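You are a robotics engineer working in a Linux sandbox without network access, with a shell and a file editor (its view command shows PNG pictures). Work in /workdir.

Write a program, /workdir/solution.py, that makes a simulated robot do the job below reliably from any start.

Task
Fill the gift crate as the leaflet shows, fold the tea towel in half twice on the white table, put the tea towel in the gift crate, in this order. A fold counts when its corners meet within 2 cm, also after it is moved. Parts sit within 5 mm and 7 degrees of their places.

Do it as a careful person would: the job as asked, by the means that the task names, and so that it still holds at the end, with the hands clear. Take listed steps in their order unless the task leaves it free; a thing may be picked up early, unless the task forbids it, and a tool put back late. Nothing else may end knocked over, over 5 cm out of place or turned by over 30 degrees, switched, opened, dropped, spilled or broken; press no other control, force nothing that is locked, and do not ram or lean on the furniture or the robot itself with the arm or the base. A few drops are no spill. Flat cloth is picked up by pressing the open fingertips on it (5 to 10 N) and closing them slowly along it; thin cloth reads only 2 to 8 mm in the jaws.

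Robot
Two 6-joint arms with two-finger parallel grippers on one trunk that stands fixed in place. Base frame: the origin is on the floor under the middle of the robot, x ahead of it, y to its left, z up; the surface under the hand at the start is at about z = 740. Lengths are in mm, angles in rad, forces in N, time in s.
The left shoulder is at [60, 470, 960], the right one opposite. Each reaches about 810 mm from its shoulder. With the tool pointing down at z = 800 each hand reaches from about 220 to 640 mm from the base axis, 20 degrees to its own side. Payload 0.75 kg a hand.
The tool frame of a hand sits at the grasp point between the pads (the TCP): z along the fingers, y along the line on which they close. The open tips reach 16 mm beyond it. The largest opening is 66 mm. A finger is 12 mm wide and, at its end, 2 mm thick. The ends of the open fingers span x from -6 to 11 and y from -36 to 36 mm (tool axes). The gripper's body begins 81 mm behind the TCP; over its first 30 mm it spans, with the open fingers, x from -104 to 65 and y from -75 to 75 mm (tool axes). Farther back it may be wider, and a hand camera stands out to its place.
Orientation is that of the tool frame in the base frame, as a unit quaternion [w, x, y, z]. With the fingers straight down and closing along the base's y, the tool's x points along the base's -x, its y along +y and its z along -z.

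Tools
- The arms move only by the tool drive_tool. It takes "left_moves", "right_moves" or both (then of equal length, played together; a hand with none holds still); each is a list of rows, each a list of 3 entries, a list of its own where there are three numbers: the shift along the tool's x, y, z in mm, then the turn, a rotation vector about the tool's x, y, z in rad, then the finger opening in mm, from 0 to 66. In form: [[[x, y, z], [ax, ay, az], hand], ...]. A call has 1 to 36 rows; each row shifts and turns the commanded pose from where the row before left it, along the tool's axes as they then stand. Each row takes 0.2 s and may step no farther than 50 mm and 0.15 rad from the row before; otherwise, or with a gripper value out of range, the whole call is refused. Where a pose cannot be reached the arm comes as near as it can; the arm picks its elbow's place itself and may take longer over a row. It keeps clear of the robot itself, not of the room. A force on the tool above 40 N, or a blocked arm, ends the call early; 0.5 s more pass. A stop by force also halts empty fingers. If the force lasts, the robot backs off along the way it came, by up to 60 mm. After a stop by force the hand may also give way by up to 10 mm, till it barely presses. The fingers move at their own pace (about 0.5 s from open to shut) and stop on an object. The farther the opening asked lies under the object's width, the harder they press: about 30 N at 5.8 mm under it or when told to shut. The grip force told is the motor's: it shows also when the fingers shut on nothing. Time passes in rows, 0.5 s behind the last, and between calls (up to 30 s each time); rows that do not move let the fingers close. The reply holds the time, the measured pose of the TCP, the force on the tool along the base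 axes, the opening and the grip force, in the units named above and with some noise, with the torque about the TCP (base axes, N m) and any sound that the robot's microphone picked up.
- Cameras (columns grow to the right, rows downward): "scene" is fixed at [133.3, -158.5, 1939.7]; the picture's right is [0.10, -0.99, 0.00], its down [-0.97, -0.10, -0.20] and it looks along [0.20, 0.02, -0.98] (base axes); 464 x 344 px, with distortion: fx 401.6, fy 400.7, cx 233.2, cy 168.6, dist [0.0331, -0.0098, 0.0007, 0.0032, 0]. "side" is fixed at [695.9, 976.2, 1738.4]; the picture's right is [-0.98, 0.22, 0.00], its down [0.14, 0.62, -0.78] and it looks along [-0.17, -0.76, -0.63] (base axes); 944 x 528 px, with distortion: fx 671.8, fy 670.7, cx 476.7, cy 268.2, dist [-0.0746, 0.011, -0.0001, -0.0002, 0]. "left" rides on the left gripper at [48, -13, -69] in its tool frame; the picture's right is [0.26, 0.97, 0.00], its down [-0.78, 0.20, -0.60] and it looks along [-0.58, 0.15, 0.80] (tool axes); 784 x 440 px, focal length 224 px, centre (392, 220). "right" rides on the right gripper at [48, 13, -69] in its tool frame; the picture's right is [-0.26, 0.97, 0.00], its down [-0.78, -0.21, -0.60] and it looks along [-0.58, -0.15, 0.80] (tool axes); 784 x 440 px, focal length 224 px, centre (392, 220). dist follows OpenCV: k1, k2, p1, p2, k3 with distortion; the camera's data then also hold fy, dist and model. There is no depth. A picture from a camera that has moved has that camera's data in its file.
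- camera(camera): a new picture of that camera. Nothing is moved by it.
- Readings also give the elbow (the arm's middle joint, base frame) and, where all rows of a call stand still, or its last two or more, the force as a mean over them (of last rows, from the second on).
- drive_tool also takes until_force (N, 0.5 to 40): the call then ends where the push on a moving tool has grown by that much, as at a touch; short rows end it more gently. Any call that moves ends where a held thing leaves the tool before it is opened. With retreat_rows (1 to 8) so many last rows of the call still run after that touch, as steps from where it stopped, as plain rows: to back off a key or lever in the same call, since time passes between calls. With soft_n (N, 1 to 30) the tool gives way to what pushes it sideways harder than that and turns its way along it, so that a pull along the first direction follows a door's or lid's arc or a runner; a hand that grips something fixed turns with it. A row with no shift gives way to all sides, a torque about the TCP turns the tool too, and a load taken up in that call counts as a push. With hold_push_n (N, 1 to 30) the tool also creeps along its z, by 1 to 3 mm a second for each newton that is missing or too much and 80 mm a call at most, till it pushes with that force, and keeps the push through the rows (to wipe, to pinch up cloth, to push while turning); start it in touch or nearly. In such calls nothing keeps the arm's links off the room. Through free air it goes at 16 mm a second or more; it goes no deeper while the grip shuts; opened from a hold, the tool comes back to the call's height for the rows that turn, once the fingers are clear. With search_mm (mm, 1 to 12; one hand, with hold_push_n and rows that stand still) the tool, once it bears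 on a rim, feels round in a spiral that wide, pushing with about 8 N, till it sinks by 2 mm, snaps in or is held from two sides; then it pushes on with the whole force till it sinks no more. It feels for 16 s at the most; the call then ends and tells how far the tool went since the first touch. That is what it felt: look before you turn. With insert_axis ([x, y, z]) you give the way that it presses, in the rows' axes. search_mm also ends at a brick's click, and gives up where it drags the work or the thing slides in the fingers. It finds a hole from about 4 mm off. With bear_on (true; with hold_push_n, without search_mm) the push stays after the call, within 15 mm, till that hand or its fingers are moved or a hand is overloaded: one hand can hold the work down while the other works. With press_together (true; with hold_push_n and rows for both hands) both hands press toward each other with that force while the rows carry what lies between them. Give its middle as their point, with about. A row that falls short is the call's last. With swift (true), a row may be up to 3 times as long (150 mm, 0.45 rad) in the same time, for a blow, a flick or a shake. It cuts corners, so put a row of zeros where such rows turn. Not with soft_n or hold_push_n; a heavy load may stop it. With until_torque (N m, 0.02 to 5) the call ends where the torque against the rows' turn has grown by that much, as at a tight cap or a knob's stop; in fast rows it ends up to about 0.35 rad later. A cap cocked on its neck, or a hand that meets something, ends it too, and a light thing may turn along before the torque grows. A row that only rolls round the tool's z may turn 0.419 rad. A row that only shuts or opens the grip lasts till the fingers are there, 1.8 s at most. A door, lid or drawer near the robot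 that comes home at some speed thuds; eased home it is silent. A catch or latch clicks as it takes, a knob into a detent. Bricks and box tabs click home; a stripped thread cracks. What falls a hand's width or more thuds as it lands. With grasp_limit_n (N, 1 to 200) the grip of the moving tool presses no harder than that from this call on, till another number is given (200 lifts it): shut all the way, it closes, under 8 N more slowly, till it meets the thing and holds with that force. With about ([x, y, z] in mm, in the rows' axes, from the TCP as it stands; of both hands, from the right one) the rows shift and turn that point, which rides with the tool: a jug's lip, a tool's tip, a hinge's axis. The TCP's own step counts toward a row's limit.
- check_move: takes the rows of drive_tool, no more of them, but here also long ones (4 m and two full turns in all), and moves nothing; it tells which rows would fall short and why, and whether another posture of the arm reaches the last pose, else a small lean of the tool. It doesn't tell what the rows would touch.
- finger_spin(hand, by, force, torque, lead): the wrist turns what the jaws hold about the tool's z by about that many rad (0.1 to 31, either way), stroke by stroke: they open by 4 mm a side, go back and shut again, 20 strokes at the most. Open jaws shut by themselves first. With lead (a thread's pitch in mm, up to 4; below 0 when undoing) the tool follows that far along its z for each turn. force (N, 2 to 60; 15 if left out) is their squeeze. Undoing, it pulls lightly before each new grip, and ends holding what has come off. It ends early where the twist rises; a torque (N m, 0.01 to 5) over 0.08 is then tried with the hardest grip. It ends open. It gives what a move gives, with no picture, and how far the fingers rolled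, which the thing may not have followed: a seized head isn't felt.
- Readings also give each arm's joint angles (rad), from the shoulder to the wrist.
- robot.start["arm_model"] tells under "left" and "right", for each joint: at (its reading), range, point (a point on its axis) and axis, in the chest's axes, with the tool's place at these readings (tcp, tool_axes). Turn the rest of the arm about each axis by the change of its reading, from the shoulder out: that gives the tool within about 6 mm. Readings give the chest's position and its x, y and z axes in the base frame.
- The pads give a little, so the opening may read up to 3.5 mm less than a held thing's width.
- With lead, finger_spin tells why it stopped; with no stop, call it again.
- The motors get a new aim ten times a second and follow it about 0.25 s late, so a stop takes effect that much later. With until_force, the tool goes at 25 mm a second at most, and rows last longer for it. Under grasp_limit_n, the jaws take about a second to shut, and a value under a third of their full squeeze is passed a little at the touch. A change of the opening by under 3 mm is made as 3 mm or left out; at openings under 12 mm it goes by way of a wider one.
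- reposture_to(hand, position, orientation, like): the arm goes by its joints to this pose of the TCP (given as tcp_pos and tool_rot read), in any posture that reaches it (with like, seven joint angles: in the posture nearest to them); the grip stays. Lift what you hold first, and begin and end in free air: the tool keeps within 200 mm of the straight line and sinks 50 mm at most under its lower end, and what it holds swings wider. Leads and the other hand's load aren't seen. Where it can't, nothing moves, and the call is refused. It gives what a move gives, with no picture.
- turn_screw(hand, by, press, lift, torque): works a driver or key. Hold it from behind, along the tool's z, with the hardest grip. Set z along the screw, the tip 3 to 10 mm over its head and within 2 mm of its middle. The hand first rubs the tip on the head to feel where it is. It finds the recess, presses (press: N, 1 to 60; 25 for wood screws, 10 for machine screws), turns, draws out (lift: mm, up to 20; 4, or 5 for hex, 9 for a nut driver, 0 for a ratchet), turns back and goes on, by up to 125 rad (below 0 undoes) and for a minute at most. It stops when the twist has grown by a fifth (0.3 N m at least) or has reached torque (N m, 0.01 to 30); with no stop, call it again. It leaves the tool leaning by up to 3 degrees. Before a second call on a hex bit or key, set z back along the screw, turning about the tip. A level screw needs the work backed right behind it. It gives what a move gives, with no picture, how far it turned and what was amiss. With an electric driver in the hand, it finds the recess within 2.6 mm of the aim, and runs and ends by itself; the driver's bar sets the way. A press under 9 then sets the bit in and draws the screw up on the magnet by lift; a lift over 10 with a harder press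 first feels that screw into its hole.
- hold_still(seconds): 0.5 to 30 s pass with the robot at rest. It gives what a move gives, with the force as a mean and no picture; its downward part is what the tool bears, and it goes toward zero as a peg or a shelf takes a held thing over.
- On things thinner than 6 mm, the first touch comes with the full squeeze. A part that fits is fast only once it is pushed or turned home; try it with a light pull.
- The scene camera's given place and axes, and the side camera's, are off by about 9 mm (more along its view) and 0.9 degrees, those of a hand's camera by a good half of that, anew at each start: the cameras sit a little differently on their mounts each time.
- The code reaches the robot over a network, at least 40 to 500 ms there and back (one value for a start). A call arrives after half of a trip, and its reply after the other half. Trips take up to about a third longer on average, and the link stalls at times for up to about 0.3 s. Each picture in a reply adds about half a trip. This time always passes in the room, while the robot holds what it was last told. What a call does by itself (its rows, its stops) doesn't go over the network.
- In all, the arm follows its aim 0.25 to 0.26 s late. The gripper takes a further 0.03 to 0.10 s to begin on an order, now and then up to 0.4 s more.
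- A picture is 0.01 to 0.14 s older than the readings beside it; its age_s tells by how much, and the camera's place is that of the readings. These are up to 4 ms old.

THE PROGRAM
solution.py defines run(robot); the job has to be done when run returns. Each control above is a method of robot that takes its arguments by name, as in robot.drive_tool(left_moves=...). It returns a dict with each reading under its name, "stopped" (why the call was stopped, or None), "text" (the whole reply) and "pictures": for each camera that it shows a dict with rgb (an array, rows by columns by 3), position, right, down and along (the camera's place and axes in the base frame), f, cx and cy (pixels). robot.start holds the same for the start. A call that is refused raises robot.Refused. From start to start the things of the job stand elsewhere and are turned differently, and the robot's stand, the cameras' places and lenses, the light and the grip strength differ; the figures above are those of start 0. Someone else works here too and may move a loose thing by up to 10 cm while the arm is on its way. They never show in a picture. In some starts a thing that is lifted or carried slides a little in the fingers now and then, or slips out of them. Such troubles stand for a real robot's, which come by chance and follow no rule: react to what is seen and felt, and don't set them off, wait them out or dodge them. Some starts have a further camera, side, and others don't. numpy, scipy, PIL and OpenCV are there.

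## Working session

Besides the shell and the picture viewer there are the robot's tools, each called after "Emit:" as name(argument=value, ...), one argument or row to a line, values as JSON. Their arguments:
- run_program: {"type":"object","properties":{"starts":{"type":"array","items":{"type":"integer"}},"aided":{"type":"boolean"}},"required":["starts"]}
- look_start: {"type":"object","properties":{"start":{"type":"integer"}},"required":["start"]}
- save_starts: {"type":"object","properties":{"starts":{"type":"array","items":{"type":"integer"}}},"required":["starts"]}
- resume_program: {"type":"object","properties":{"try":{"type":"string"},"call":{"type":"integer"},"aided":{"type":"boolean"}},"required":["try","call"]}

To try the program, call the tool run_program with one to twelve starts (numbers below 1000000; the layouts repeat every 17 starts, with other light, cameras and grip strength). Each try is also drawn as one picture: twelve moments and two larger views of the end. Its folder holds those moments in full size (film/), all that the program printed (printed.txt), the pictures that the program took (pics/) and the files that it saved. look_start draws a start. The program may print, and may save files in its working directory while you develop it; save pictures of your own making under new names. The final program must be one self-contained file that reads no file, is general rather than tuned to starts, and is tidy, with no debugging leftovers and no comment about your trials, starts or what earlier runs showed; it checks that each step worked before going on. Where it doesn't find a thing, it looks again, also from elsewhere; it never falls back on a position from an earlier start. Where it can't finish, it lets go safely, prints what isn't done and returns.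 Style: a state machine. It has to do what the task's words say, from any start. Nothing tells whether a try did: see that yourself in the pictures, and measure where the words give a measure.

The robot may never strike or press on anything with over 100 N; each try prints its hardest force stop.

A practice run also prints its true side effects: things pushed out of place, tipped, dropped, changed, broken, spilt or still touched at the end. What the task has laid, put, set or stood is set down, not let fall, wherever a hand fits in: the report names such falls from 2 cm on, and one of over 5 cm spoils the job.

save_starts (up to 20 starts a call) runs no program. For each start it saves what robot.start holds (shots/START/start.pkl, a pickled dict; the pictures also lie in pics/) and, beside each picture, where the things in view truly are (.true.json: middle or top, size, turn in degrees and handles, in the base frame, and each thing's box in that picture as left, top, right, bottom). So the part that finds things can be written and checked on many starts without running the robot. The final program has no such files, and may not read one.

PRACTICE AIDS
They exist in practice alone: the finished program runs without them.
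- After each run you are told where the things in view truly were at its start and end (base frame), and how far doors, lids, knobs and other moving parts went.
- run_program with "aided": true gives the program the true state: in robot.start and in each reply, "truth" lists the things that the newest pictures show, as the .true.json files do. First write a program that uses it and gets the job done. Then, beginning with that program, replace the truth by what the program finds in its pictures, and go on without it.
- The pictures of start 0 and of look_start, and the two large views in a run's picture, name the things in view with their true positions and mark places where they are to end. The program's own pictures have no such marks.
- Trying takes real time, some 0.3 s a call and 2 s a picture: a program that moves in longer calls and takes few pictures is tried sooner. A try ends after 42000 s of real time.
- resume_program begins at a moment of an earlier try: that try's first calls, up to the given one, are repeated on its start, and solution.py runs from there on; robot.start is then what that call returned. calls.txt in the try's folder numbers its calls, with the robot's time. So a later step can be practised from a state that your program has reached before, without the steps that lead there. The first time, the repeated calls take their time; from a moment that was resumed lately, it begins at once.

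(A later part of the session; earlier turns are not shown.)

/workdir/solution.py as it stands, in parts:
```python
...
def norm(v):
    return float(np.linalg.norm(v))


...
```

Emit:
run_program(
  starts=[467,468,469,470,471,472,473,474,475,476,477,478],
)

```text
start 467: the program ran to its end; ended at 1768 s after 1112 calls; force stops 0; side effects: none; picture: runs/068_start467/film.png
truly, at the start (base frame, mm): gift crate middle [439.0, -323.0, 760.0], turned -102.0 degrees; crate divider middle [429.0, 268.0, 767.0], turned -168.0 degrees; rhubarb sauce jar middle [585.0, -68.0, 768.0], turned -98.0 degrees; chia jam jar middle [735.0, -274.0, 768.0], turned -9.0 degrees; maple syrup jar middle [658.0, -400.0, 768.0], turned -178.0 degrees; chutney jar middle [446.0, -74.0, 768.0], turned 105.0 degrees; jam spoon middle [613.0, 380.0, 804.0], turned -100.0 degrees; syrup dipper middle [603.0, 325.0, 800.0], turned -100.0 degrees; tea towel middle [423.0, 112.0, 761.0], its own corners [[527.0, 140.0, 741.0], [464.0, 181.0, 741.0], [304.0, 34.0, 741.0], [395.0, 124.0, 776.0]], 19% lying open; white table top [530.0, 0.0, 740.0], turned 90.0 degrees; gift crate top [410.0, -317.0, 746.0], turned 78.0 degrees; slotted block middle [429.0, 268.0, 749.0], turned -78.0 degrees
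truly, at the end (base frame, mm): gift crate middle [445.0, -401.0, 760.0], turned -102.0 degrees; crate divider middle [512.0, -415.0, 767.0], turned 78.0 degrees; rhubarb sauce jar middle [555.0, -355.0, 774.0], turned -156.0 degrees; chia jam jar middle [543.0, -405.0, 774.0], turned 84.0 degrees; maple syrup jar middle [534.0, -461.0, 774.0], turned -129.0 degrees; chutney jar middle [523.0, -516.0, 774.0], turned 18.0 degrees; jam spoon middle [553.0, -313.0, 798.0], turned -102.0 degrees; syrup dipper middle [578.0, -318.0, 795.0], turned 14.0 degrees; tea towel middle [420.0, -401.0, 754.0], its own corners [[512.0, -330.0, 756.0], [503.0, -319.0, 751.0], [502.0, -318.0, 752.0], [502.0, -320.0, 753.0]], 23% lying open; white table top [530.0, 0.0, 740.0], turned 90.0 degrees; gift crate top [416.0, -395.0, 746.0], turned 78.0 degrees
truly, parts that move: door lever turns from 0 (shut) to 40 (open) degrees: -0 at the start, -0 to -0 on the way, -0 at the end; light switch rocker turns from -7 (shut) to 7 (open) degrees: 7 at the start, 7 to 7 on the way, 7 at the end
The crate is filled, and the folded towel lies in it.

start 468: the program ran to its end; ended at 1513 s after 869 calls; force stops 0; side effects: none; picture: runs/068_start468/film.png
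truly, at the start (base frame, mm): gift crate middle [429.0, -356.0, 760.0], turned 98.0 degrees; crate divider middle [433.0, 318.0, 767.0], turned 156.0 degrees; rhubarb sauce jar middle [498.0, -66.0, 768.0], turned 117.0 degrees; chia jam jar middle [475.0, 9.0, 768.0], turned 92.0 degrees; maple syrup jar middle [684.0, -236.0, 768.0], turned -93.0 degrees; chutney jar middle [348.0, -92.0, 768.0], turned 125.0 degrees; jam spoon middle [580.0, 388.0, 804.0], turned -90.0 degrees; syrup dipper middle [580.0, 332.0, 800.0], turned -90.0 degrees; tea towel middle [370.0, 48.0, 760.0], its own corners [[502.0, 65.0, 741.0], [396.0, 92.0, 741.0], [247.0, -15.0, 741.0], [314.0, 88.0, 755.0]], 20% lying open; white table top [530.0, 0.0, 740.0], turned 90.0 degrees; gift crate top [459.0, -352.0, 746.0], turned -82.0 degrees; slotted block middle [433.0, 318.0, 749.0], turned -114.0 degrees
truly, at the end (base frame, mm): gift crate middle [428.0, -355.0, 760.0], turned 98.0 degrees; crate divider middle [361.0, -366.0, 767.0], turned -82.0 degrees; rhubarb sauce jar middle [342.0, -437.0, 774.0], turned -85.0 degrees; chia jam jar middle [334.0, -385.0, 774.0], turned -79.0 degrees; maple syrup jar middle [323.0, -329.0, 774.0], turned -130.0 degrees; chutney jar middle [316.0, -275.0, 774.0], turned 29.0 degrees; jam spoon middle [359.0, -477.0, 798.0], turned 98.0 degrees; syrup dipper middle [330.0, -480.0, 795.0], turned -142.0 degrees; tea towel middle [456.0, -351.0, 752.0], its own corners [[507.0, -245.0, 758.0], [511.0, -248.0, 758.0], [503.0, -236.0, 753.0], [504.0, -247.0, 770.0]], 25% lying open; white table top [530.0, 0.0, 740.0], turned 90.0 degrees; gift crate top [458.0, -351.0, 746.0], turned -82.0 degrees
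truly, parts that move: door lever turns from 0 (shut) to 40 (open) degrees: -0 at the start, -0 to -0 on the way, -0 at the end; light switch rocker turns from -7 (shut) to 7 (open) degrees: 7 at the start, 7 to 7 on the way, 7 at the end
The crate is filled, and the folded towel lies in it.

start 469: the program ran to its end; ended at 713 s after 471 calls; force stops 0; side effects: none; picture: runs/068_start469/film.png
truly, at the start (base frame, mm): gift crate middle [416.0, -375.0, 760.0], turned 85.0 degrees; crate divider middle [442.0, 295.0, 767.0], turned -146.0 degrees; rhubarb sauce jar middle [467.0, -155.0, 768.0], turned -81.0 degrees; chia jam jar middle [671.0, -229.0, 768.0], turned 155.0 degrees; maple syrup jar middle [675.0, -331.0, 768.0], turned 62.0 degrees; chutney jar middle [493.0, -22.0, 768.0], turned -121.0 degrees; jam spoon middle [612.0, 395.0, 804.0], turned -112.0 degrees; syrup dipper middle [591.0, 343.0, 800.0], turned -112.0 degrees; tea towel middle [434.0, 98.0, 760.0], its own corners [[554.0, 112.0, 741.0], [461.0, 144.0, 741.0], [309.0, 22.0, 741.0], [399.0, 148.0, 776.0]], 20% lying open; white table top [530.0, 0.0, 740.0], turned 90.0 degrees; gift crate top [446.0, -378.0, 746.0], turned -95.0 degrees; slotted block middle [442.0, 295.0, 749.0], turned -56.0 degrees
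truly, at the end (base frame, mm): gift crate middle [419.0, -370.0, 760.0], turned 85.0 degrees; crate divider middle [351.0, -363.0, 767.0], turned -95.0 degrees; rhubarb sauce jar middle [315.0, -430.0, 774.0], turned 54.0 degrees; chia jam jar middle [317.0, -375.0, 774.0], turned 119.0 degrees; maple syrup jar middle [322.0, -320.0, 774.0], turned 11.0 degrees; chutney jar middle [329.0, -264.0, 774.0], turned 157.0 degrees; jam spoon middle [324.0, -467.0, 798.0], turned -96.0 degrees; syrup dipper middle [294.0, -468.0, 795.0], turned -19.0 degrees; tea towel middle [441.0, -370.0, 750.0], its own corners [[516.0, -278.0, 754.0], [510.0, -267.0, 751.0], [513.0, -268.0, 752.0], [519.0, -280.0, 751.0]], 26% lying open; white table top [530.0, 0.0, 740.0], turned 90.0 degrees; gift crate top [449.0, -373.0, 746.0], turned -95.0 degrees
truly, parts that move: door lever turns from 0 (shut) to 40 (open) degrees: -0 at the start, -0 to -0 on the way, -0 at the end
The crate is filled, and the folded towel lies in it.

start 470: the program ran to its end; ended at 902 s after 638 calls; force stops 1, the hardest at 48 N; side effects: none; picture: runs/068_start470/film.png
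truly, at the start (base frame, mm): gift crate middle [416.0, -197.0, 760.0], turned 88.0 degrees; crate divider middle [433.0, 356.0, 767.0], turned 173.0 degrees; rhubarb sauce jar middle [614.0, -244.0, 768.0], turned -117.0 degrees; chia jam jar middle [710.0, -309.0, 768.0], turned 8.0 degrees; maple syrup jar middle [606.0, -352.0, 768.0], turned -138.0 degrees; chutney jar middle [626.0, 107.0, 768.0], turned -39.0 degrees; jam spoon middle [628.0, 312.0, 804.0], turned -89.0 degrees; syrup dipper middle [629.0, 256.0, 800.0], turned -89.0 degrees; tea towel middle [423.0, 128.0, 759.0], its own corners [[544.0, 137.0, 741.0], [464.0, 177.0, 741.0], [285.0, 76.0, 743.0], [392.0, 123.0, 767.0]], 19% lying open; white table top [580.0, 0.0, 740.0], turned 90.0 degrees; gift crate top [447.0, -198.0, 746.0], turned -92.0 degrees; slotted block middle [433.0, 356.0, 749.0], turned -97.0 degrees; spoon holder middle [628.0, 284.0, 760.0], turned -89.0 degrees
truly, at the end (base frame, mm): gift crate middle [410.0, -369.0, 760.0], turned 88.0 degrees; crate divider middle [341.0, -365.0, 767.0], turned -92.0 degrees; rhubarb sauce jar middle [309.0, -433.0, 774.0], turned 13.0 degrees; chia jam jar middle [309.0, -377.0, 774.0], turned -23.0 degrees; maple syrup jar middle [312.0, -325.0, 774.0], turned -20.0 degrees; chutney jar middle [313.0, -268.0, 774.0], turned 1.0 degrees; jam spoon middle [320.0, -473.0, 798.0], turned -92.0 degrees; syrup dipper middle [291.0, -473.0, 795.0], turned 27.0 degrees; tea towel middle [430.0, -376.0, 751.0], its own corners [[490.0, -269.0, 747.0], [483.0, -269.0, 764.0], [488.0, -270.0, 751.0], [490.0, -271.0, 749.0]], 25% lying open; white table top [580.0, 0.0, 740.0], turned 90.0 degrees; gift crate top [440.0, -370.0, 746.0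], turned -92.0 degrees; slotted block middle [433.0, 356.0, 749.0], turned -97.0 degrees
truly, parts that move: light switch rocker turns from -7 (shut) to 7 (open) degrees: 7 at the start, 7 to 7 on the way, 7 at the end; door lever turns from 0 (shut) to 40 (open) degrees: -0 at the start, -0 to -0 on the way, -0 at the end
The crate is filled, and the folded towel lies in it.

start 471: the program ran to its end; ended at 941 s after 650 calls; force stops 0; side effects: none; picture: runs/068_start471/film.png
truly, at the start (base frame, mm): gift crate middle [420.0, -261.0, 760.0], turned 86.0 degrees; crate divider middle [370.0, 301.0, 767.0], turned 155.0 degrees; rhubarb sauce jar middle [669.0, -303.0, 768.0], turned -103.0 degrees; chia jam jar middle [493.0, -14.0, 768.0], turned 96.0 degrees; maple syrup jar middle [608.0, -375.0, 768.0], turned -175.0 degrees; chutney jar middle [667.0, -202.0, 768.0], turned -43.0 degrees; jam spoon middle [547.0, 313.0, 804.0], turned -110.0 degrees; syrup dipper middle [528.0, 260.0, 800.0], turned -110.0 degrees; tea towel middle [434.0, 88.0, 760.0], its own corners [[555.0, 75.0, 741.0], [473.0, 128.0, 741.0], [287.0, 64.0, 741.0], [419.0, 140.0, 773.0]], 19% lying open; white table top [530.0, 0.0, 740.0], turned 90.0 degrees; gift crate top [450.0, -263.0, 746.0], turned -94.0 degrees; slotted block middle [370.0, 301.0, 749.0], turned -115.0 degrees
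truly, at the end (base frame, mm): gift crate middle [418.0, -379.0, 760.0], turned 86.0 degrees; crate divider middle [349.0, -374.0, 767.0], turned -94.0 degrees; rhubarb sauce jar middle [315.0, -441.0, 774.0], turned 44.0 degrees; chia jam jar middle [317.0, -386.0, 774.0], turned 17.0 degrees; maple syrup jar middle [324.0, -331.0, 774.0], turned 151.0 degrees; chutney jar middle [324.0, -276.0, 774.0], turned -92.0 degrees; jam spoon middle [321.0, -481.0, 798.0], turned 87.0 degrees; syrup dipper middle [295.0, -479.0, 795.0], turned 131.0 degrees; tea towel middle [447.0, -384.0, 751.0], its own corners [[525.0, -289.0, 754.0], [524.0, -295.0, 747.0], [528.0, -296.0, 748.0], [530.0, -292.0, 753.0]], 26% lying open; white table top [530.0, 0.0, 740.0], turned 90.0 degrees; gift crate top [448.0, -381.0, 746.0], turned -94.0 degrees
truly, parts that move: door lever turns from 0 (shut) to 40 (open) degrees: -0 at the start, -0 to -0 on the way, -0 at the end
The crate is filled, and the folded towel lies in it.

start 472: the program ran to its end; ended at 3773 s after 1816 calls; force stops 0; side effects: none; picture: runs/068_start472/film.png
truly, at the start (base frame, mm): gift crate middle [393.0, -295.0, 760.0], turned -89.0 degrees; crate divider middle [424.0, 367.0, 767.0], turned -159.0 degrees; rhubarb sauce jar middle [538.0, -62.0, 768.0], turned 179.0 degrees; chia jam jar middle [479.0, 17.0, 768.0], turned 3.0 degrees; maple syrup jar middle [713.0, -369.0, 768.0], turned 68.0 degrees; chutney jar middle [739.0, -213.0, 768.0], turned 16.0 degrees; jam spoon middle [600.0, 311.0, 804.0], turned -106.0 degrees; syrup dipper middle [585.0, 257.0, 800.0], turned -106.0 degrees; tea towel middle [423.0, 82.0, 760.0], its own corners [[538.0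, 86.0, 741.0], [462.0, 132.0, 741.0], [279.0, 41.0, 741.0], [401.0, 100.0, 778.0]], 19% lying open; white table top [530.0, 0.0, 740.0], turned 90.0 degrees; gift crate top [363.0, -295.0, 746.0], turned 91.0 degrees
truly, at the end (base frame, mm): gift crate middle [394.0, -295.0, 760.0], turned -89.0 degrees; crate divider middle [462.0, -295.0, 767.0], turned -89.0 degrees; rhubarb sauce jar middle [492.0, -224.0, 774.0], turned 136.0 degrees; chia jam jar middle [493.0, -278.0, 774.0], turned 2.0 degrees; maple syrup jar middle [496.0, -336.0, 774.0], turned -159.0 degrees; chutney jar middle [494.0, -390.0, 774.0], turned 127.0 degrees; jam spoon middle [478.0, -186.0, 798.0], turned -89.0 degrees; syrup dipper middle [505.0, -185.0, 795.0], turned 31.0 degrees; tea towel middle [349.0, -300.0, 752.0], its own corners [[398.0, -189.0, 760.0], [398.0, -192.0, 747.0], [401.0, -192.0, 748.0], [396.0, -191.0, 748.0]], 24% lying open; white table top [530.0, 0.0, 740.0], turned 90.0 degrees; gift crate top [364.0, -296.0, 746.0], turned 91.0 degrees; slotted block middle [424.0, 367.0, 749.0], turned -69.0 degrees
truly, parts that move: door lever turns from 0 (shut) to 40 (open) degrees: -0 at the start, -0 to -0 on the way, -0 at the end; light switch rocker turns from -7 (shut) to 7 (open) degrees: 7 at the start, 7 to 7 on the way, 7 at the end
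The crate is filled, and the folded towel lies in it.

start 473: the program ran to its end; ended at 968 s after 618 calls; force stops 0; side effects: none; picture: runs/068_start473/film.png
truly, at the start (base frame, mm): gift crate middle [438.0, -345.0, 760.0], turned -91.0 degrees; crate divider middle [473.0, 301.0, 767.0], turned -146.0 degrees; rhubarb sauce jar middle [656.0, -224.0, 768.0], turned -133.0 degrees; chia jam jar middle [421.0, -142.0, 768.0], turned -42.0 degrees; maple syrup jar middle [650.0, -388.0, 768.0], turned 104.0 degrees; chutney jar middle [541.0, -85.0, 768.0], turned -63.0 degrees; jam spoon middle [626.0, 259.0, 804.0], turned -87.0 degrees; syrup dipper middle [629.0, 203.0, 800.0], turned -87.0 degrees; tea towel middle [447.0, 62.0, 762.0], its own corners [[550.0, 89.0, 741.0], [457.0, 101.0, 741.0], [351.0, -19.0, 741.0], [388.0, 101.0, 753.0]], 18% lying open; white table top [580.0, -50.0, 740.0], turned 90.0 degrees; gift crate top [408.0, -344.0, 746.0], turned 89.0 degrees; slotted block middle [473.0, 301.0, 749.0], turned -56.0 degrees; spoon holder middle [627.0, 231.0, 760.0], turned -87.0 degrees; gift crate leaflet middle [786.0, 64.0, 873.0], turned -93.0 degrees
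truly, at the end (base frame, mm): gift crate middle [434.0, -344.0, 760.0], turned -91.0 degrees; crate divider middle [501.0, -346.0, 767.0], turned 89.0 degrees; rhubarb sauce jar middle [533.0, -278.0, 774.0], turned -164.0 degrees; chia jam jar middle [533.0, -332.0, 774.0], turned -12.0 degrees; maple syrup jar middle [532.0, -389.0, 774.0], turned 44.0 degrees; chutney jar middle [532.0, -442.0, 774.0], turned -64.0 degrees; jam spoon middle [522.0, -239.0, 798.0], turned -91.0 degrees; syrup dipper middle [549.0, -238.0, 795.0], turned 160.0 degrees; tea towel middle [395.0, -345.0, 751.0], its own corners [[461.0, -243.0, 752.0], [461.0, -243.0, 750.0], [460.0, -242.0, 748.0], [457.0, -243.0, 756.0]], 26% lying open; white table top [580.0, -50.0, 740.0], turned 90.0 degrees; gift crate top [404.0, -344.0, 746.0], turned 89.0 degrees
truly, parts that move: door lever turns from 0 (shut) to 40 (open) degrees: -0 at the start, -0 to -0 on the way, -0 at the end; light switch rocker turns from -7 (shut) to 7 (open) degrees: 7 at the start, 7 to 7 on the way, 7 at the end
The crate is filled, and the folded towel lies in it.

start 474: the program ran to its end; ended at 2998 s after 1766 calls; force stops 0; side effects: none; picture: runs/068_start474/film.png
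truly, at the start (base frame, mm): gift crate middle [460.0, -175.0, 760.0], turned 10.0 degrees; crate divider middle [419.0, 278.0, 767.0], turned -169.0 degrees; rhubarb sauce jar middle [474.0, -396.0, 768.0], turned 84.0 degrees; chia jam jar middle [583.0, 73.0, 768.0], turned 22.0 degrees; maple syrup jar middle [675.0, -241.0, 768.0], turned 95.0 degrees; chutney jar middle [740.0, -330.0, 768.0], turned 178.0 degrees; jam spoon middle [625.0, 389.0, 804.0], turned -74.0 degrees; syrup dipper middle [640.0, 335.0, 800.0], turned -74.0 degrees; tea towel middle [382.0, 110.0, 760.0], its own corners [[491.0, 130.0, 741.0], [413.0, 170.0, 741.0], [249.0, 55.0, 743.0], [339.0, 148.0, 767.0]], 20% lying open; white table top [530.0, 0.0, 740.0], turned 90.0 degrees; gift crate top [465.0, -205.0, 746.0], turned -170.0 degrees; slotted block middle [419.0, 278.0, 749.0], turned -79.0 degrees; gift crate leaflet middle [739.0, 68.0, 873.0], turned -92.0 degrees
truly, at the end (base frame, mm): gift crate middle [464.0, -386.0, 760.0], turned 9.0 degrees; crate divider middle [455.0, -318.0, 767.0], turned 9.0 degrees; rhubarb sauce jar middle [381.0, -298.0, 774.0], turned 166.0 degrees; chia jam jar middle [435.0, -289.0, 774.0], turned 1.0 degrees; maple syrup jar middle [490.0, -284.0, 774.0], turned -179.0 degrees; chutney jar middle [542.0, -274.0, 774.0], turned 142.0 degrees; jam spoon middle [343.0, -320.0, 798.0], turned -171.0 degrees; syrup dipper middle [340.0, -289.0, 795.0], turned 158.0 degrees; tea towel middle [472.0, -418.0, 751.0], its own corners [[357.0, -377.0, 762.0], [361.0, -381.0, 747.0], [359.0, -385.0, 748.0], [355.0, -371.0, 757.0]], 25% lying open; white table top [530.0, 0.0, 740.0], turned 90.0 degrees; gift crate top [469.0, -416.0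, 746.0], turned -171.0 degrees
truly, parts that move: door lever turns from 0 (shut) to 40 (open) degrees: -0 at the start, -0 to -0 on the way, -0 at the end; light switch rocker turns from -7 (shut) to 7 (open) degrees: 7 at the start, 7 to 7 on the way, 7 at the end
The crate is filled, and the folded towel lies in it.

start 475: the program ran to its end; ended at 3787 s after 2283 calls; force stops 0; side effects: none; picture: runs/068_start475/film.png
truly, at the start (base frame, mm): gift crate middle [399.0, -280.0, 760.0], turned -91.0 degrees; crate divider middle [413.0, 238.0, 767.0], turned 169.0 degrees; rhubarb sauce jar middle [678.0, -324.0, 768.0], turned -147.0 degrees; chia jam jar middle [488.0, -91.0, 768.0], turned -76.0 degrees; maple syrup jar middle [634.0, -453.0, 768.0], turned 78.0 degrees; chutney jar middle [558.0, 30.0, 768.0], turned -152.0 degrees; jam spoon middle [597.0, 303.0, 804.0], turned -107.0 degrees; syrup dipper middle [580.0, 249.0, 800.0], turned -107.0 degrees; tea towel middle [389.0, 57.0, 763.0], its own corners [[494.0, 74.0, 741.0], [394.0, 99.0, 741.0], [276.0, -8.0, 741.0], [339.0, 91.0, 774.0]], 17% lying open; white table top [530.0, -50.0, 740.0], turned 90.0 degrees; gift crate top [368.0, -280.0, 746.0], turned 89.0 degrees; slotted block middle [413.0, 238.0, 749.0], turned -101.0 degrees; gift crate leaflet middle [725.0, -52.0, 873.0], turned -88.0 degrees; spoon holder middle [588.0, 276.0, 760.0], turned -107.0 degrees
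truly, at the end (base frame, mm): gift crate middle [397.0, -391.0, 760.0], turned -91.0 degrees; crate divider middle [464.0, -391.0, 767.0], turned 89.0 degrees; rhubarb sauce jar middle [498.0, -325.0, 774.0], turned -178.0 degrees; chia jam jar middle [497.0, -378.0, 774.0], turned -77.0 degrees; maple syrup jar middle [497.0, -434.0, 774.0], turned 32.0 degrees; chutney jar middle [495.0, -488.0, 774.0], turned 177.0 degrees; jam spoon middle [485.0, -284.0, 798.0], turned -91.0 degrees; syrup dipper middle [512.0, -284.0, 795.0], turned 29.0 degrees; tea towel middle [360.0, -395.0, 751.0], its own corners [[420.0, -286.0, 747.0], [412.0, -291.0, 762.0], [418.0, -293.0, 751.0], [421.0, -291.0, 749.0]], 25% lying open; white table top [530.0, -50.0, 740.0], turned 90.0 degrees; gift crate top [367.0, -390.0, 746.0], turned 89.0 degrees
truly, parts that move: door lever turns from 0 (shut) to 40 (open) degrees: -0 at the start, -0 to -0 on the way, -0 at the end; light switch rocker turns from -7 (shut) to 7 (open) degrees: 7 at the start, 7 to 7 on the way, 7 at the end
The crate is filled, and the folded towel lies in it.

start 476: the program ran to its end; ended at 726 s after 506 calls; force stops 0; side effects: none; picture: runs/068_start476/film.png
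truly, at the start (base frame, mm): gift crate middle [435.0, -477.0, 760.0], turned 89.0 degrees; crate divider middle [405.0, 265.0, 767.0], turned -156.0 degrees; rhubarb sauce jar middle [480.0, -222.0, 768.0], turned 139.0 degrees; chia jam jar middle [489.0, -75.0, 768.0], turned 174.0 degrees; maple syrup jar middle [676.0, -356.0, 768.0], turned -68.0 degrees; chutney jar middle [568.0, -186.0, 768.0], turned 53.0 degrees; jam spoon middle [516.0, 164.0, 804.0], turned -68.0 degrees; syrup dipper middle [537.0, 112.0, 800.0], turned -68.0 degrees; tea towel middle [377.0, 31.0, 761.0], its own corners [[489.0, 39.0, 741.0], [388.0, 41.0, 741.0], [265.0, -34.0, 741.0], [336.0, 56.0, 791.0]], 18% lying open; white table top [530.0, -100.0, 740.0], turned 90.0 degrees; gift crate top [465.0, -477.0, 746.0], turned -91.0 degrees; slotted block middle [405.0, 265.0, 749.0], turned -66.0 degrees
truly, at the end (base frame, mm): gift crate middle [435.0, -479.0, 760.0], turned 89.0 degrees; crate divider middle [367.0, -479.0, 767.0], turned 89.0 degrees; rhubarb sauce jar middle [336.0, -545.0, 774.0], turned 108.0 degrees; chia jam jar middle [338.0, -489.0, 774.0], turned -8.0 degrees; maple syrup jar middle [335.0, -436.0, 774.0], turned 143.0 degrees; chutney jar middle [336.0, -383.0, 774.0], turned -21.0 degrees; jam spoon middle [348.0, -585.0, 798.0], turned 89.0 degrees; syrup dipper middle [320.0, -585.0, 795.0], turned -121.0 degrees; tea towel middle [463.0, -482.0, 752.0], its own corners [[531.0, -380.0, 754.0], [530.0, -385.0, 747.0], [529.0, -387.0, 749.0], [536.0, -383.0, 755.0]], 25% lying open; white table top [530.0, -100.0, 740.0], turned 90.0 degrees; gift crate top [465.0, -479.0, 746.0], turned -91.0 degrees
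truly, parts that move: door lever turns from 0 (shut) to 40 (open) degrees: -0 at the start, -0 to -0 on the way, -0 at the end
The crate is filled, and the folded towel lies in it.

start 477: the program ran to its end; ended at 986 s after 552 calls; force stops 0; side effects: none; picture: runs/068_start477/film.png
truly, at the start (base frame, mm): gift crate middle [430.0, -234.0, 760.0], turned -93.0 degrees; crate divider middle [412.0, 342.0, 767.0], turned 147.0 degrees; rhubarb sauce jar middle [650.0, -194.0, 768.0], turned 50.0 degrees; chia jam jar middle [554.0, 76.0, 768.0], turned -130.0 degrees; maple syrup jar middle [668.0, -302.0, 768.0], turned 9.0 degrees; chutney jar middle [508.0, -41.0, 768.0], turned -11.0 degrees; jam spoon middle [599.0, 355.0, 804.0], turned -104.0 degrees; syrup dipper middle [585.0, 300.0, 800.0], turned -104.0 degrees; tea towel middle [451.0, 190.0, 760.0], its own corners [[560.0, 199.0, 741.0], [486.0, 246.0, 741.0], [322.0, 133.0, 741.0], [404.0, 228.0, 762.0]], 18% lying open; gift crate top [400.0, -232.0, 746.0], turned 87.0 degrees; slotted block middle [412.0, 342.0, 749.0], turned -123.0 degrees; spoon holder middle [592.0, 327.0, 760.0], turned -104.0 degrees
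truly, at the end (base frame, mm): gift crate middle [431.0, -375.0, 760.0], turned -93.0 degrees; crate divider middle [498.0, -377.0, 767.0], turned -93.0 degrees; rhubarb sauce jar middle [532.0, -312.0, 774.0], turned 16.0 degrees; chia jam jar middle [530.0, -367.0, 774.0], turned -59.0 degrees; maple syrup jar middle [528.0, -420.0, 774.0], turned 34.0 degrees; chutney jar middle [526.0, -476.0, 774.0], turned -30.0 degrees; jam spoon middle [523.0, -271.0, 798.0], turned -93.0 degrees; syrup dipper middle [551.0, -272.0, 794.0], turned 165.0 degrees; tea towel middle [391.0, -378.0, 750.0], its own corners [[452.0, -275.0, 755.0], [458.0, -276.0, 754.0], [455.0, -271.0, 751.0], [451.0, -275.0, 756.0]], 26% lying open; white table top [580.0, 50.0, 740.0], turned 90.0 degrees; gift crate top [400.0, -373.0, 746.0], turned 87.0 degrees; slotted block middle [413.0, 342.0, 749.0], turned -122.0 degrees
The crate is filled, and the folded towel lies in it.

start 478: the program ran to its end; ended at 1190 s after 748 calls; force stops 0; side effects: none; picture: runs/068_start478/film.png
truly, at the start (base frame, mm): gift crate middle [435.0, -332.0, 760.0], turned -92.0 degrees; crate divider middle [410.0, 299.0, 767.0], turned 166.0 degrees; rhubarb sauce jar middle [612.0, -161.0, 768.0], turned -90.0 degrees; chia jam jar middle [381.0, -137.0, 768.0], turned 86.0 degrees; maple syrup jar middle [727.0, -328.0, 768.0], turned -139.0 degrees; chutney jar middle [628.0, -305.0, 768.0], turned 34.0 degrees; jam spoon middle [595.0, 250.0, 804.0], turned -78.0 degrees; syrup dipper middle [607.0, 195.0, 800.0], turned -78.0 degrees; tea towel middle [454.0, 45.0, 759.0], its own corners [[575.0, 42.0, 741.0], [488.0, 91.0, 741.0], [310.0, -2.0, 742.0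], [419.0, 27.0, 758.0]], 20% lying open; white table top [580.0, -50.0, 740.0], turned 90.0 degrees; gift crate top [405.0, -331.0, 746.0], turned 88.0 degrees; slotted block middle [410.0, 299.0, 749.0], turned -104.0 degrees
truly, at the end (base frame, mm): gift crate middle [434.0, -336.0, 760.0], turned -92.0 degrees; crate divider middle [503.0, -338.0, 767.0], turned 88.0 degrees; rhubarb sauce jar middle [534.0, -271.0, 774.0], turned -122.0 degrees; chia jam jar middle [534.0, -326.0, 774.0], turned 115.0 degrees; maple syrup jar middle [532.0, -380.0, 774.0], turned -97.0 degrees; chutney jar middle [530.0, -436.0, 774.0], turned -27.0 degrees; jam spoon middle [524.0, -231.0, 798.0], turned -92.0 degrees; syrup dipper middle [551.0, -231.0, 795.0], turned 76.0 degrees; tea towel middle [396.0, -338.0, 751.0], its own corners [[453.0, -232.0, 754.0], [460.0, -236.0, 752.0], [456.0, -230.0, 747.0], [452.0, -230.0, 755.0]], 26% lying open; white table top [580.0, -50.0, 740.0], turned 90.0 degrees; gift crate top [404.0, -335.0, 746.0], turned 88.0 degrees
truly, parts that move: light switch rocker turns from -7 (shut) to 7 (open) degrees: 7 at the start, 7 to 7 on the way, 7 at the end
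The crate is filled, and the folded towel lies in it.
```

```bash
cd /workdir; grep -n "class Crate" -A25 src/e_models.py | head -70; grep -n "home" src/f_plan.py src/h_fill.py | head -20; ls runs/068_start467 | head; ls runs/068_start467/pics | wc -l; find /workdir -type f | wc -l
```

```text
105:class Crate(Model):
106-    """The crate's y axis points toward the bays of the jars."""
107-
108-    OUTER, INNER, RIM, FLOOR, SLOT, SOCKET_TOP = 133.0, 125.0, 40.0, 6.0, 68.0, 34.0
109-    SOCKETS = {"spoon": (-108, 86.5), "dipper": (-108, 115.5)}
110-    BAYS = {"red": (-67.75, 98.6), "purple": (-13.25, 98.6), "yellow": (41.25, 98.6), "green": (96.2, 98.6)}
111-
112-    def __init__(self):
113-        o, i = self.OUTER, self.INNER
114-        self.edges, self.edge_tones = np.zeros((0, 2, 3)), np.zeros((0, 3))
115-        self.lines(rectangle((-o, -o), (o, o), self.RIM), 22, ANY)
116-        self.lines(rectangle((-o, -o), (o, o), 1), 44, ANY)
117-        self.lines(rectangle((-i, -i), (i, i), self.RIM), 21, DARKER)
118-        self.walls = len(self.edges)
119-        self.boxes = [((-o, -o, 0), (o, -i, self.RIM)), ((-o, i, 0), (o, o, self.RIM)),
120-                      ((-o, -o, 0), (-i, o, self.RIM)), ((i, -o, 0), (o, o, self.RIM))]
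121-        for x in -95 + 54.5 * np.arange(4):
122-            self.boxes.append(((x - 1.6, 75, 0), (x + 1.6, i, 28)))
123-            self.lines(rectangle(*self.boxes[-1], 28)[1::2], 17, LIGHTER)
124-        for x, y in itertools.product((-i, i - 7), (self.SLOT - 8.5, self.SLOT + 3.5)):
125-            self.boxes.append(((x, y, 0), (x + 7, y + 5, 38)))
126-            self.lines(rectangle(*self.boxes[-1], 38), 10, LIGHTER)
127-        for place in self.SOCKETS.values():
128-            self.lines(arc(at_height(place, self.SOCKET_TOP), 9, 10), 9, LIGHTER)
129-            self.lines(arc(at_height(place, self.SOCKET_TOP - 1), 4.1, 6), 9, DARKER)
130-        super().__init__("wood", [box(*corners) for corners in self.boxes], [ANY] * 4)
src/f_plan.py:35:    """`home` is its place in the crate, reached from `entry` mm above; `turns` leave it looking the same."""
src/f_plan.py:37:    def __init__(self, name, model, home, entry, turns, grips, wobble=0.012):
src/f_plan.py:40:        self.home = pose(at_height(home, Crate.FLOOR))
src/h_fill.py:154:            at_home = norm(gap(part.last, bench.crate @ part.home)[:2]) < 10 and part.last[2, 2] > 0.9
src/h_fill.py:155:            return State.INSPECT_PART if at_home and not missed else State.FIND_PART
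src/h_fill.py:169:        return self.ways(self.right, part, self.bench.crate @ part.home, True)
src/h_fill.py:369:    def plant(self, arm, part, home):
src/h_fill.py:374:            self.line_up(arm, part, home, (6, 3), hop)
src/h_fill.py:376:                bench.move(Path(arm).line(shifted(self.over_seat(part, home, -depth), hop), 2))
src/h_fill.py:377:                dbg('  plant', steps, angle, g6(gap(self.over_seat(part, home, 0), arm.pose)), arm.force, seat_err(part))  # DEV
src/h_fill.py:378:                if gap(self.over_seat(part, home, -depth), arm.pose)[2] > 4.5:
src/h_fill.py:382:                dbg('  foot', gap(bench.crate @ home, arm.pose @ part.in_hand)[:3])  # DEV
src/h_fill.py:383:                if norm(gap(bench.crate @ home, arm.pose @ part.in_hand)[:2]) < 6.5:
src/h_fill.py:408:    def centre(self, arm, part, home):
src/h_fill.py:413:            off = at_height(gap(arm.pose @ part.in_hand, bench.crate @ home)[:3], 0)
src/h_fill.py:419:    def over_seat(self, part, home, height):
src/h_fill.py:420:        """The hand's pose when the held part is at some height over the entry to its `home` in the crate."""
src/h_fill.py:421:        return shifted(self.bench.crate @ home, (part.entry + height) * UP) @ inv(part.in_hand)
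src/h_fill.py:423:    def line_up(self, arm, part, home, heights, aside=0 * UP):
src/h_fill.py:427:            self.bench.move(Path(arm).line(shifted(self.over_seat(part, home, height), aside), 10))
calls.txt
film
film.png
pics
printed.txt
solution.py
548
25665
```

```bash
cd /workdir; cat > tmp/ev68.py <<'E'
import numpy as np, itertools
D={
467:((445,-401),-102,[(512,-415),(555,-355),(543,-405),(534,-461),(523,-516),(553,-313),(578,-318)],[[512,-330,756],[503,-319,751],[502,-318,752],[502,-320,753]]),
468:((428,-355),98,[(361,-366),(342,-437),(334,-385),(323,-329),(316,-275),(359,-477),(330,-480)],[[507,-245,758],[511,-248,758],[503,-236,753],[504,-247,770]]),
469:((419,-370),85,[(351,-363),(315,-430),(317,-375),(322,-320),(329,-264),(324,-467),(294,-468)],[[516,-278,754],[510,-267,751],[513,-268,752],[519,-280,751]]),
470:((410,-369),88,[(341,-365),(309,-433),(309,-377),(312,-325),(313,-268),(320,-473),(291,-473)],[[490,-269,747],[483,-269,764],[488,-270,751],[490,-271,749]]),
471:((418,-379),86,[(349,-374),(315,-441),(317,-386),(324,-331),(324,-276),(321,-481),(295,-479)],[[525,-289,754],[524,-295,747],[528,-296,748],[530,-292,753]]),
472:((394,-295),-89,[(462,-295),(492,-224),(493,-278),(496,-336),(494,-390),(478,-186),(505,-185)],[[398,-189,760],[398,-192,747],[401,-192,748],[396,-191,748]]),
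473:((434,-344),-91,[(501,-346),(533,-278),(533,-332),(532,-389),(532,-442),(522,-239),(549,-238)],[[461,-243,752],[461,-243,750],[460,-242,748],[457,-243,756]]),
474:((464,-386),9,[(455,-318),(381,-298),(435,-289),(490,-284),(542,-274),(343,-320),(340,-289)],[[357,-377,762],[361,-381,747],[359,-385,748],[355,-371,757]]),
475:((397,-391),-91,[(464,-391),(498,-325),(497,-378),(497,-434),(495,-488),(485,-284),(512,-284)],[[420,-286,747],[412,-291,762],[418,-293,751],[421,-291,749]]),
476:((435,-479),89,[(367,-479),(336,-545),(338,-489),(335,-436),(336,-383),(348,-585),(320,-585)],[[531,-380,754],[530,-385,747],[529,-387,749],[536,-383,755]]),
477:((431,-375),-93,[(498,-377),(532,-312),(530,-367),(528,-420),(526,-476),(523,-271),(551,-272)],[[452,-275,755],[458,-276,754],[455,-271,751],[451,-275,756]]),
478:((434,-336),-92,[(503,-338),(534,-271),(534,-326),(532,-380),(530,-436),(524,-231),(551,-231)],[[453,-232,754],[460,-236,752],[456,-230,747],[452,-230,755]]),
}
H=np.array([(0,68),(-67.75,98.6),(-13.25,98.6),(41.25,98.6),(96.2,98.6),(-108,86.5),(-108,115.5)])
for s,(c,a,P,C) in D.items():
    a=np.radians(a);R=np.array([[np.cos(a),-np.sin(a)],[np.sin(a),np.cos(a)]])
    e=np.linalg.norm((np.array(P)-c)@R-H,axis=1)
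    C=np.array(C,float)
    g=[np.linalg.norm(p-q) for p,q in itertools.combinations(C,2)]
    g2=[np.linalg.norm((p-q)[:2]) for p,q in itertools.combinations(C,2)]
    print(s,e.round(1),'corners 3D',round(max(g),1),'plan',round(max(g2),1))
E
python tmp/ev68.py; cmp solution.py runs/068_start467/solution.py && echo same; head -30 solution.py; grep -nE "open\(['\"]|imwrite|np\.save|pickle|print\(" solution.py
```

```text
467 [0.5 0.6 3.7 1.4 1.6 1.  2.8] corners 3D 16.1 plan 15.6
468 [1.6 2.5 3.6 2.  1.8 3.4 2.4] corners 3D 20.3 plan 14.4
469 [1.1 1.1 2.6 2.4 1.6 3.1 0.7] corners 3D 15.8 plan 15.8
470 [1.9 0.3 2.7 1.1 2.3 0.9 0.2] corners 3D 18.4 plan 7.3
471 [1.2 1.3 1.8 1.5 2.4 3.2 0.4] corners 3D 9.7 plan 7.6
472 [1.2 1.7 2.1 3.1 0.6 0.8 2.6] corners 3D 13.3 plan 5.1
473 [1.3 0.8 0.5 2.  1.1 1.5 2.4] corners 3D 8.6 plan 4.0
474 [1.8 1.4 1.8 2.  1.6 2.7 0.8] corners 3D 17.1 plan 14.6
475 [1.5 1.2 1.9 2.1 1.4 0.6 2.6] corners 3D 17.7 plan 9.4
476 [1.2 0.8 2.4 2.1 2.8 1.5 2.4] corners 3D 10.2 plan 8.1
477 [1.8 1.1 0.2 1.5 1.6 0.7 1.6] corners 3D 7.5 plan 7.1
478 [1.1 1.2 1.  1.1 0.9 0.2 2.5] corners 3D 10.4 plan 10.0
same
import collections
import contextlib
import copy
import enum
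import functools
import itertools
import math
import re

import cv2
import numpy as np
from scipy import ndimage
from scipy.interpolate import CubicHermiteSpline
from scipy.spatial import ConvexHull
from scipy.spatial.transform import Rotation

cv2.setNumThreads(1)

# --------------------------------------------------------------------------
# Geometry. Poses are 4x4 matrices, lengths mm, angles rad.
# --------------------------------------------------------------------------

DEG = math.pi / 180
EX, EY, UP = np.eye(3)
TOOL_DOWN = np.diag([-1.0, 1.0, -1.0])


def vec(*v):
    return np.array(v, float)

3232:        print(f"Stopped, because {reason}. Not done: {'; '.join(undone) or 'the last check'}.")
3245:        print("The crate is filled, and the folded towel lies in it.")
3247:            print("Not done: the towel's corners were not seen to meet.")
```

View /workdir/runs/068_start468/film.png

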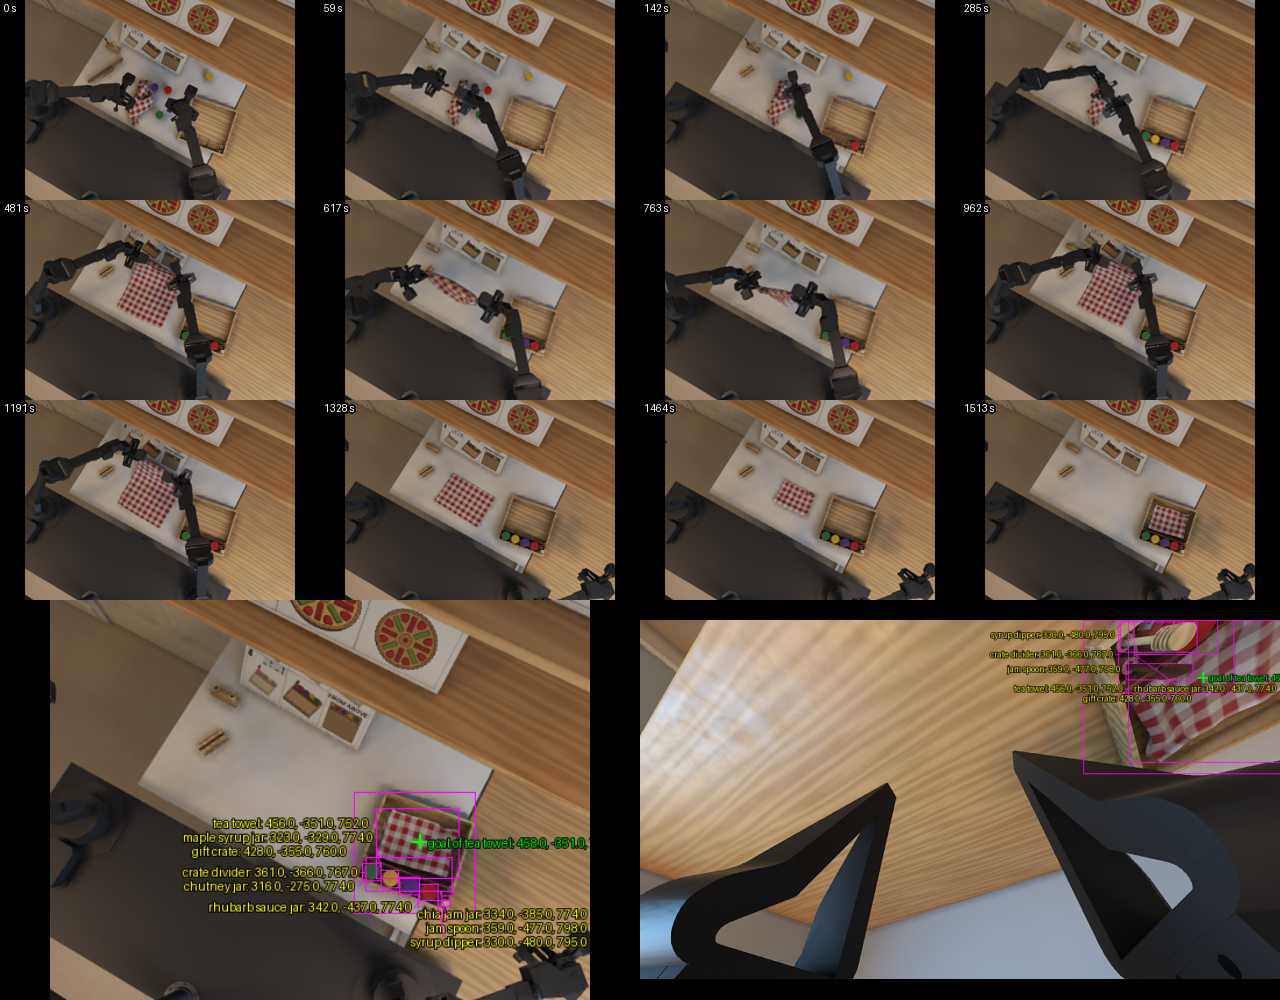

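```bash
cd /workdir; ls runs/068_start470/film; grep -niE "stop|thud|left the|slip" runs/068_start4*/calls.txt | cut -c1-200 | head -30; head -5 runs/068_start470/calls.txt
```

```text
00_0s.png
01_36s.png
02_85s.png
03_131s.png
04_201s.png
05_313s.png
06_411s.png
07_512s.png
08_610s.png
09_705s.png
10_858s.png
11_902s.png
1 0.9 s reposture_to
2 1.7 s reposture_to
3 4.3 s drive_tool
4 4.4 s camera
5 6.3 s drive_tool
```

```bash
cd /workdir; python - <<'E'
import cv2,glob,numpy as np
T=[]
for s in range(467,479):
    f=sorted(glob.glob(f'runs/068_start{s}/film/11_*'))[0]
    im=cv2.resize(cv2.imread(f),(464,344));cv2.putText(im,str(s),(8,26),0,0.9,(0,255,255),2);T.append(im)
cv2.imwrite('tmp/ends068.png',np.vstack([np.hstack(T[i:i+4]) for i in (0,4,8)]))
E
grep -niE "(#|\"\"\").*\b(trial|start [0-9]|earlier run|debug|todo|layout|truth)" solution.py; cmp solution.py tmp/solution_068.py && echo unchanged
```

```text
unchanged
```

View /workdir/tmp/ends068.png

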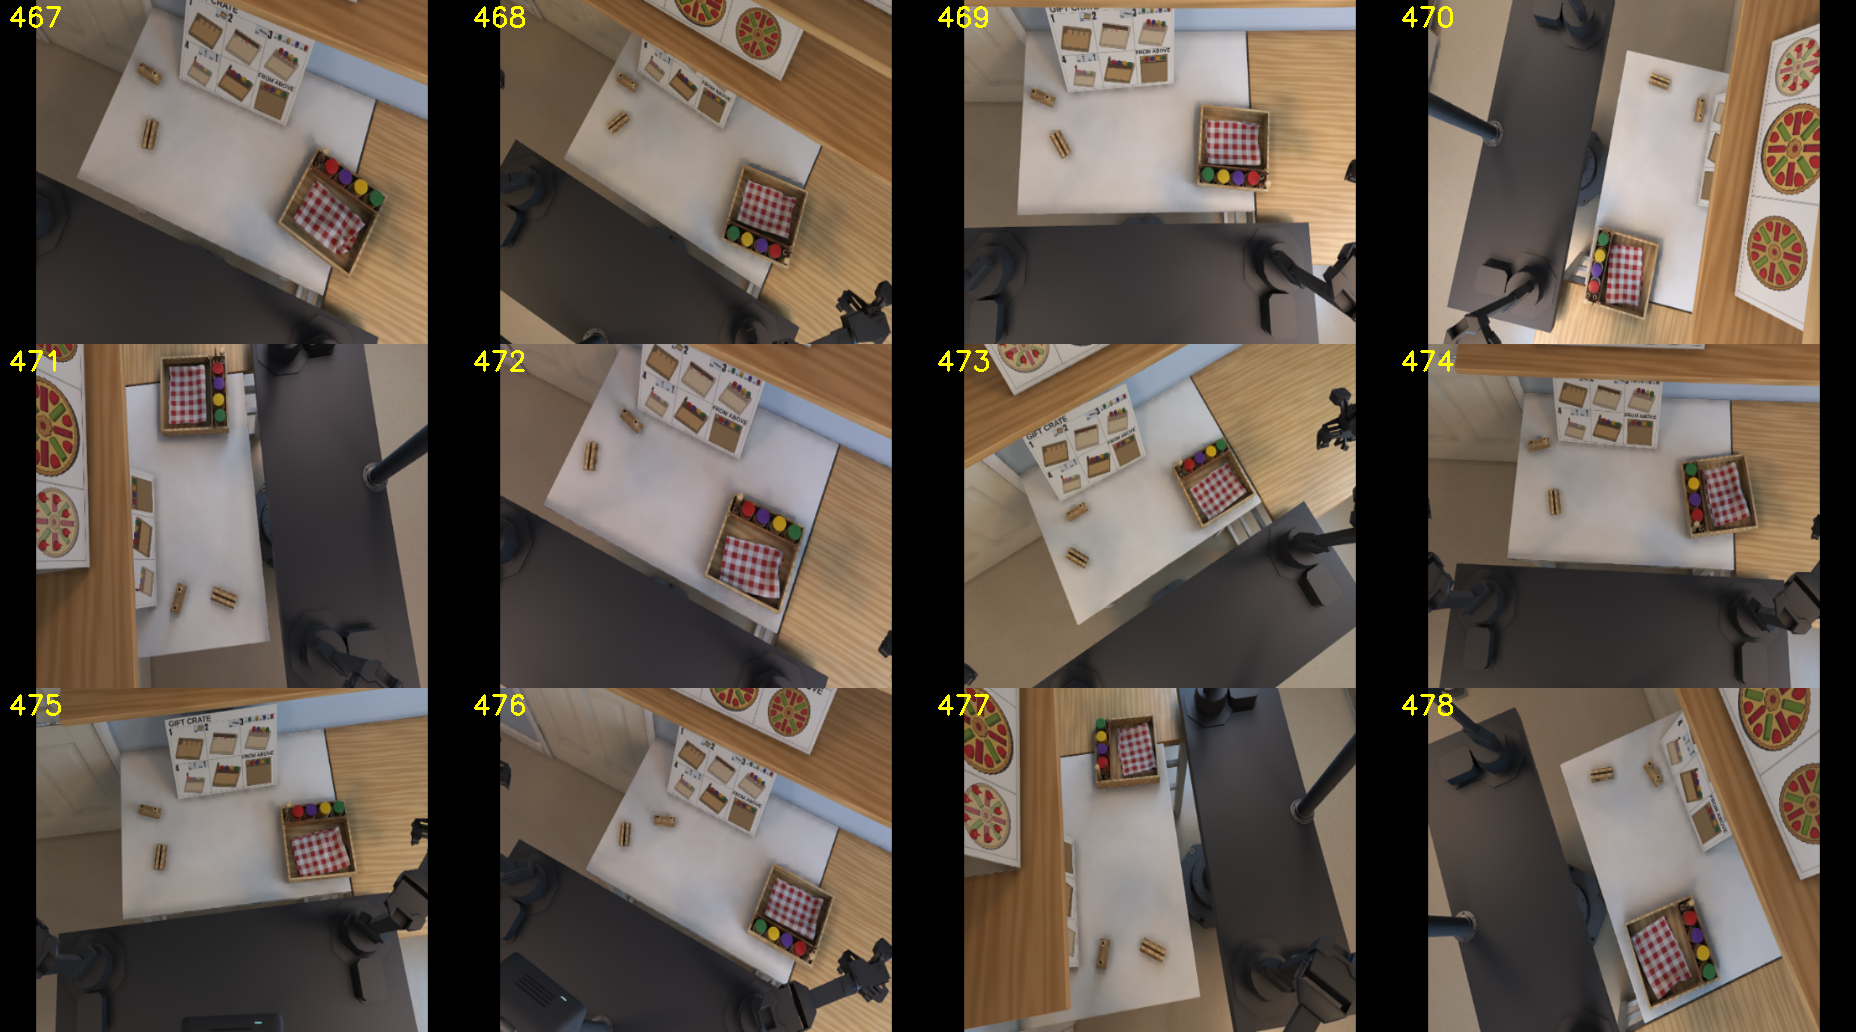

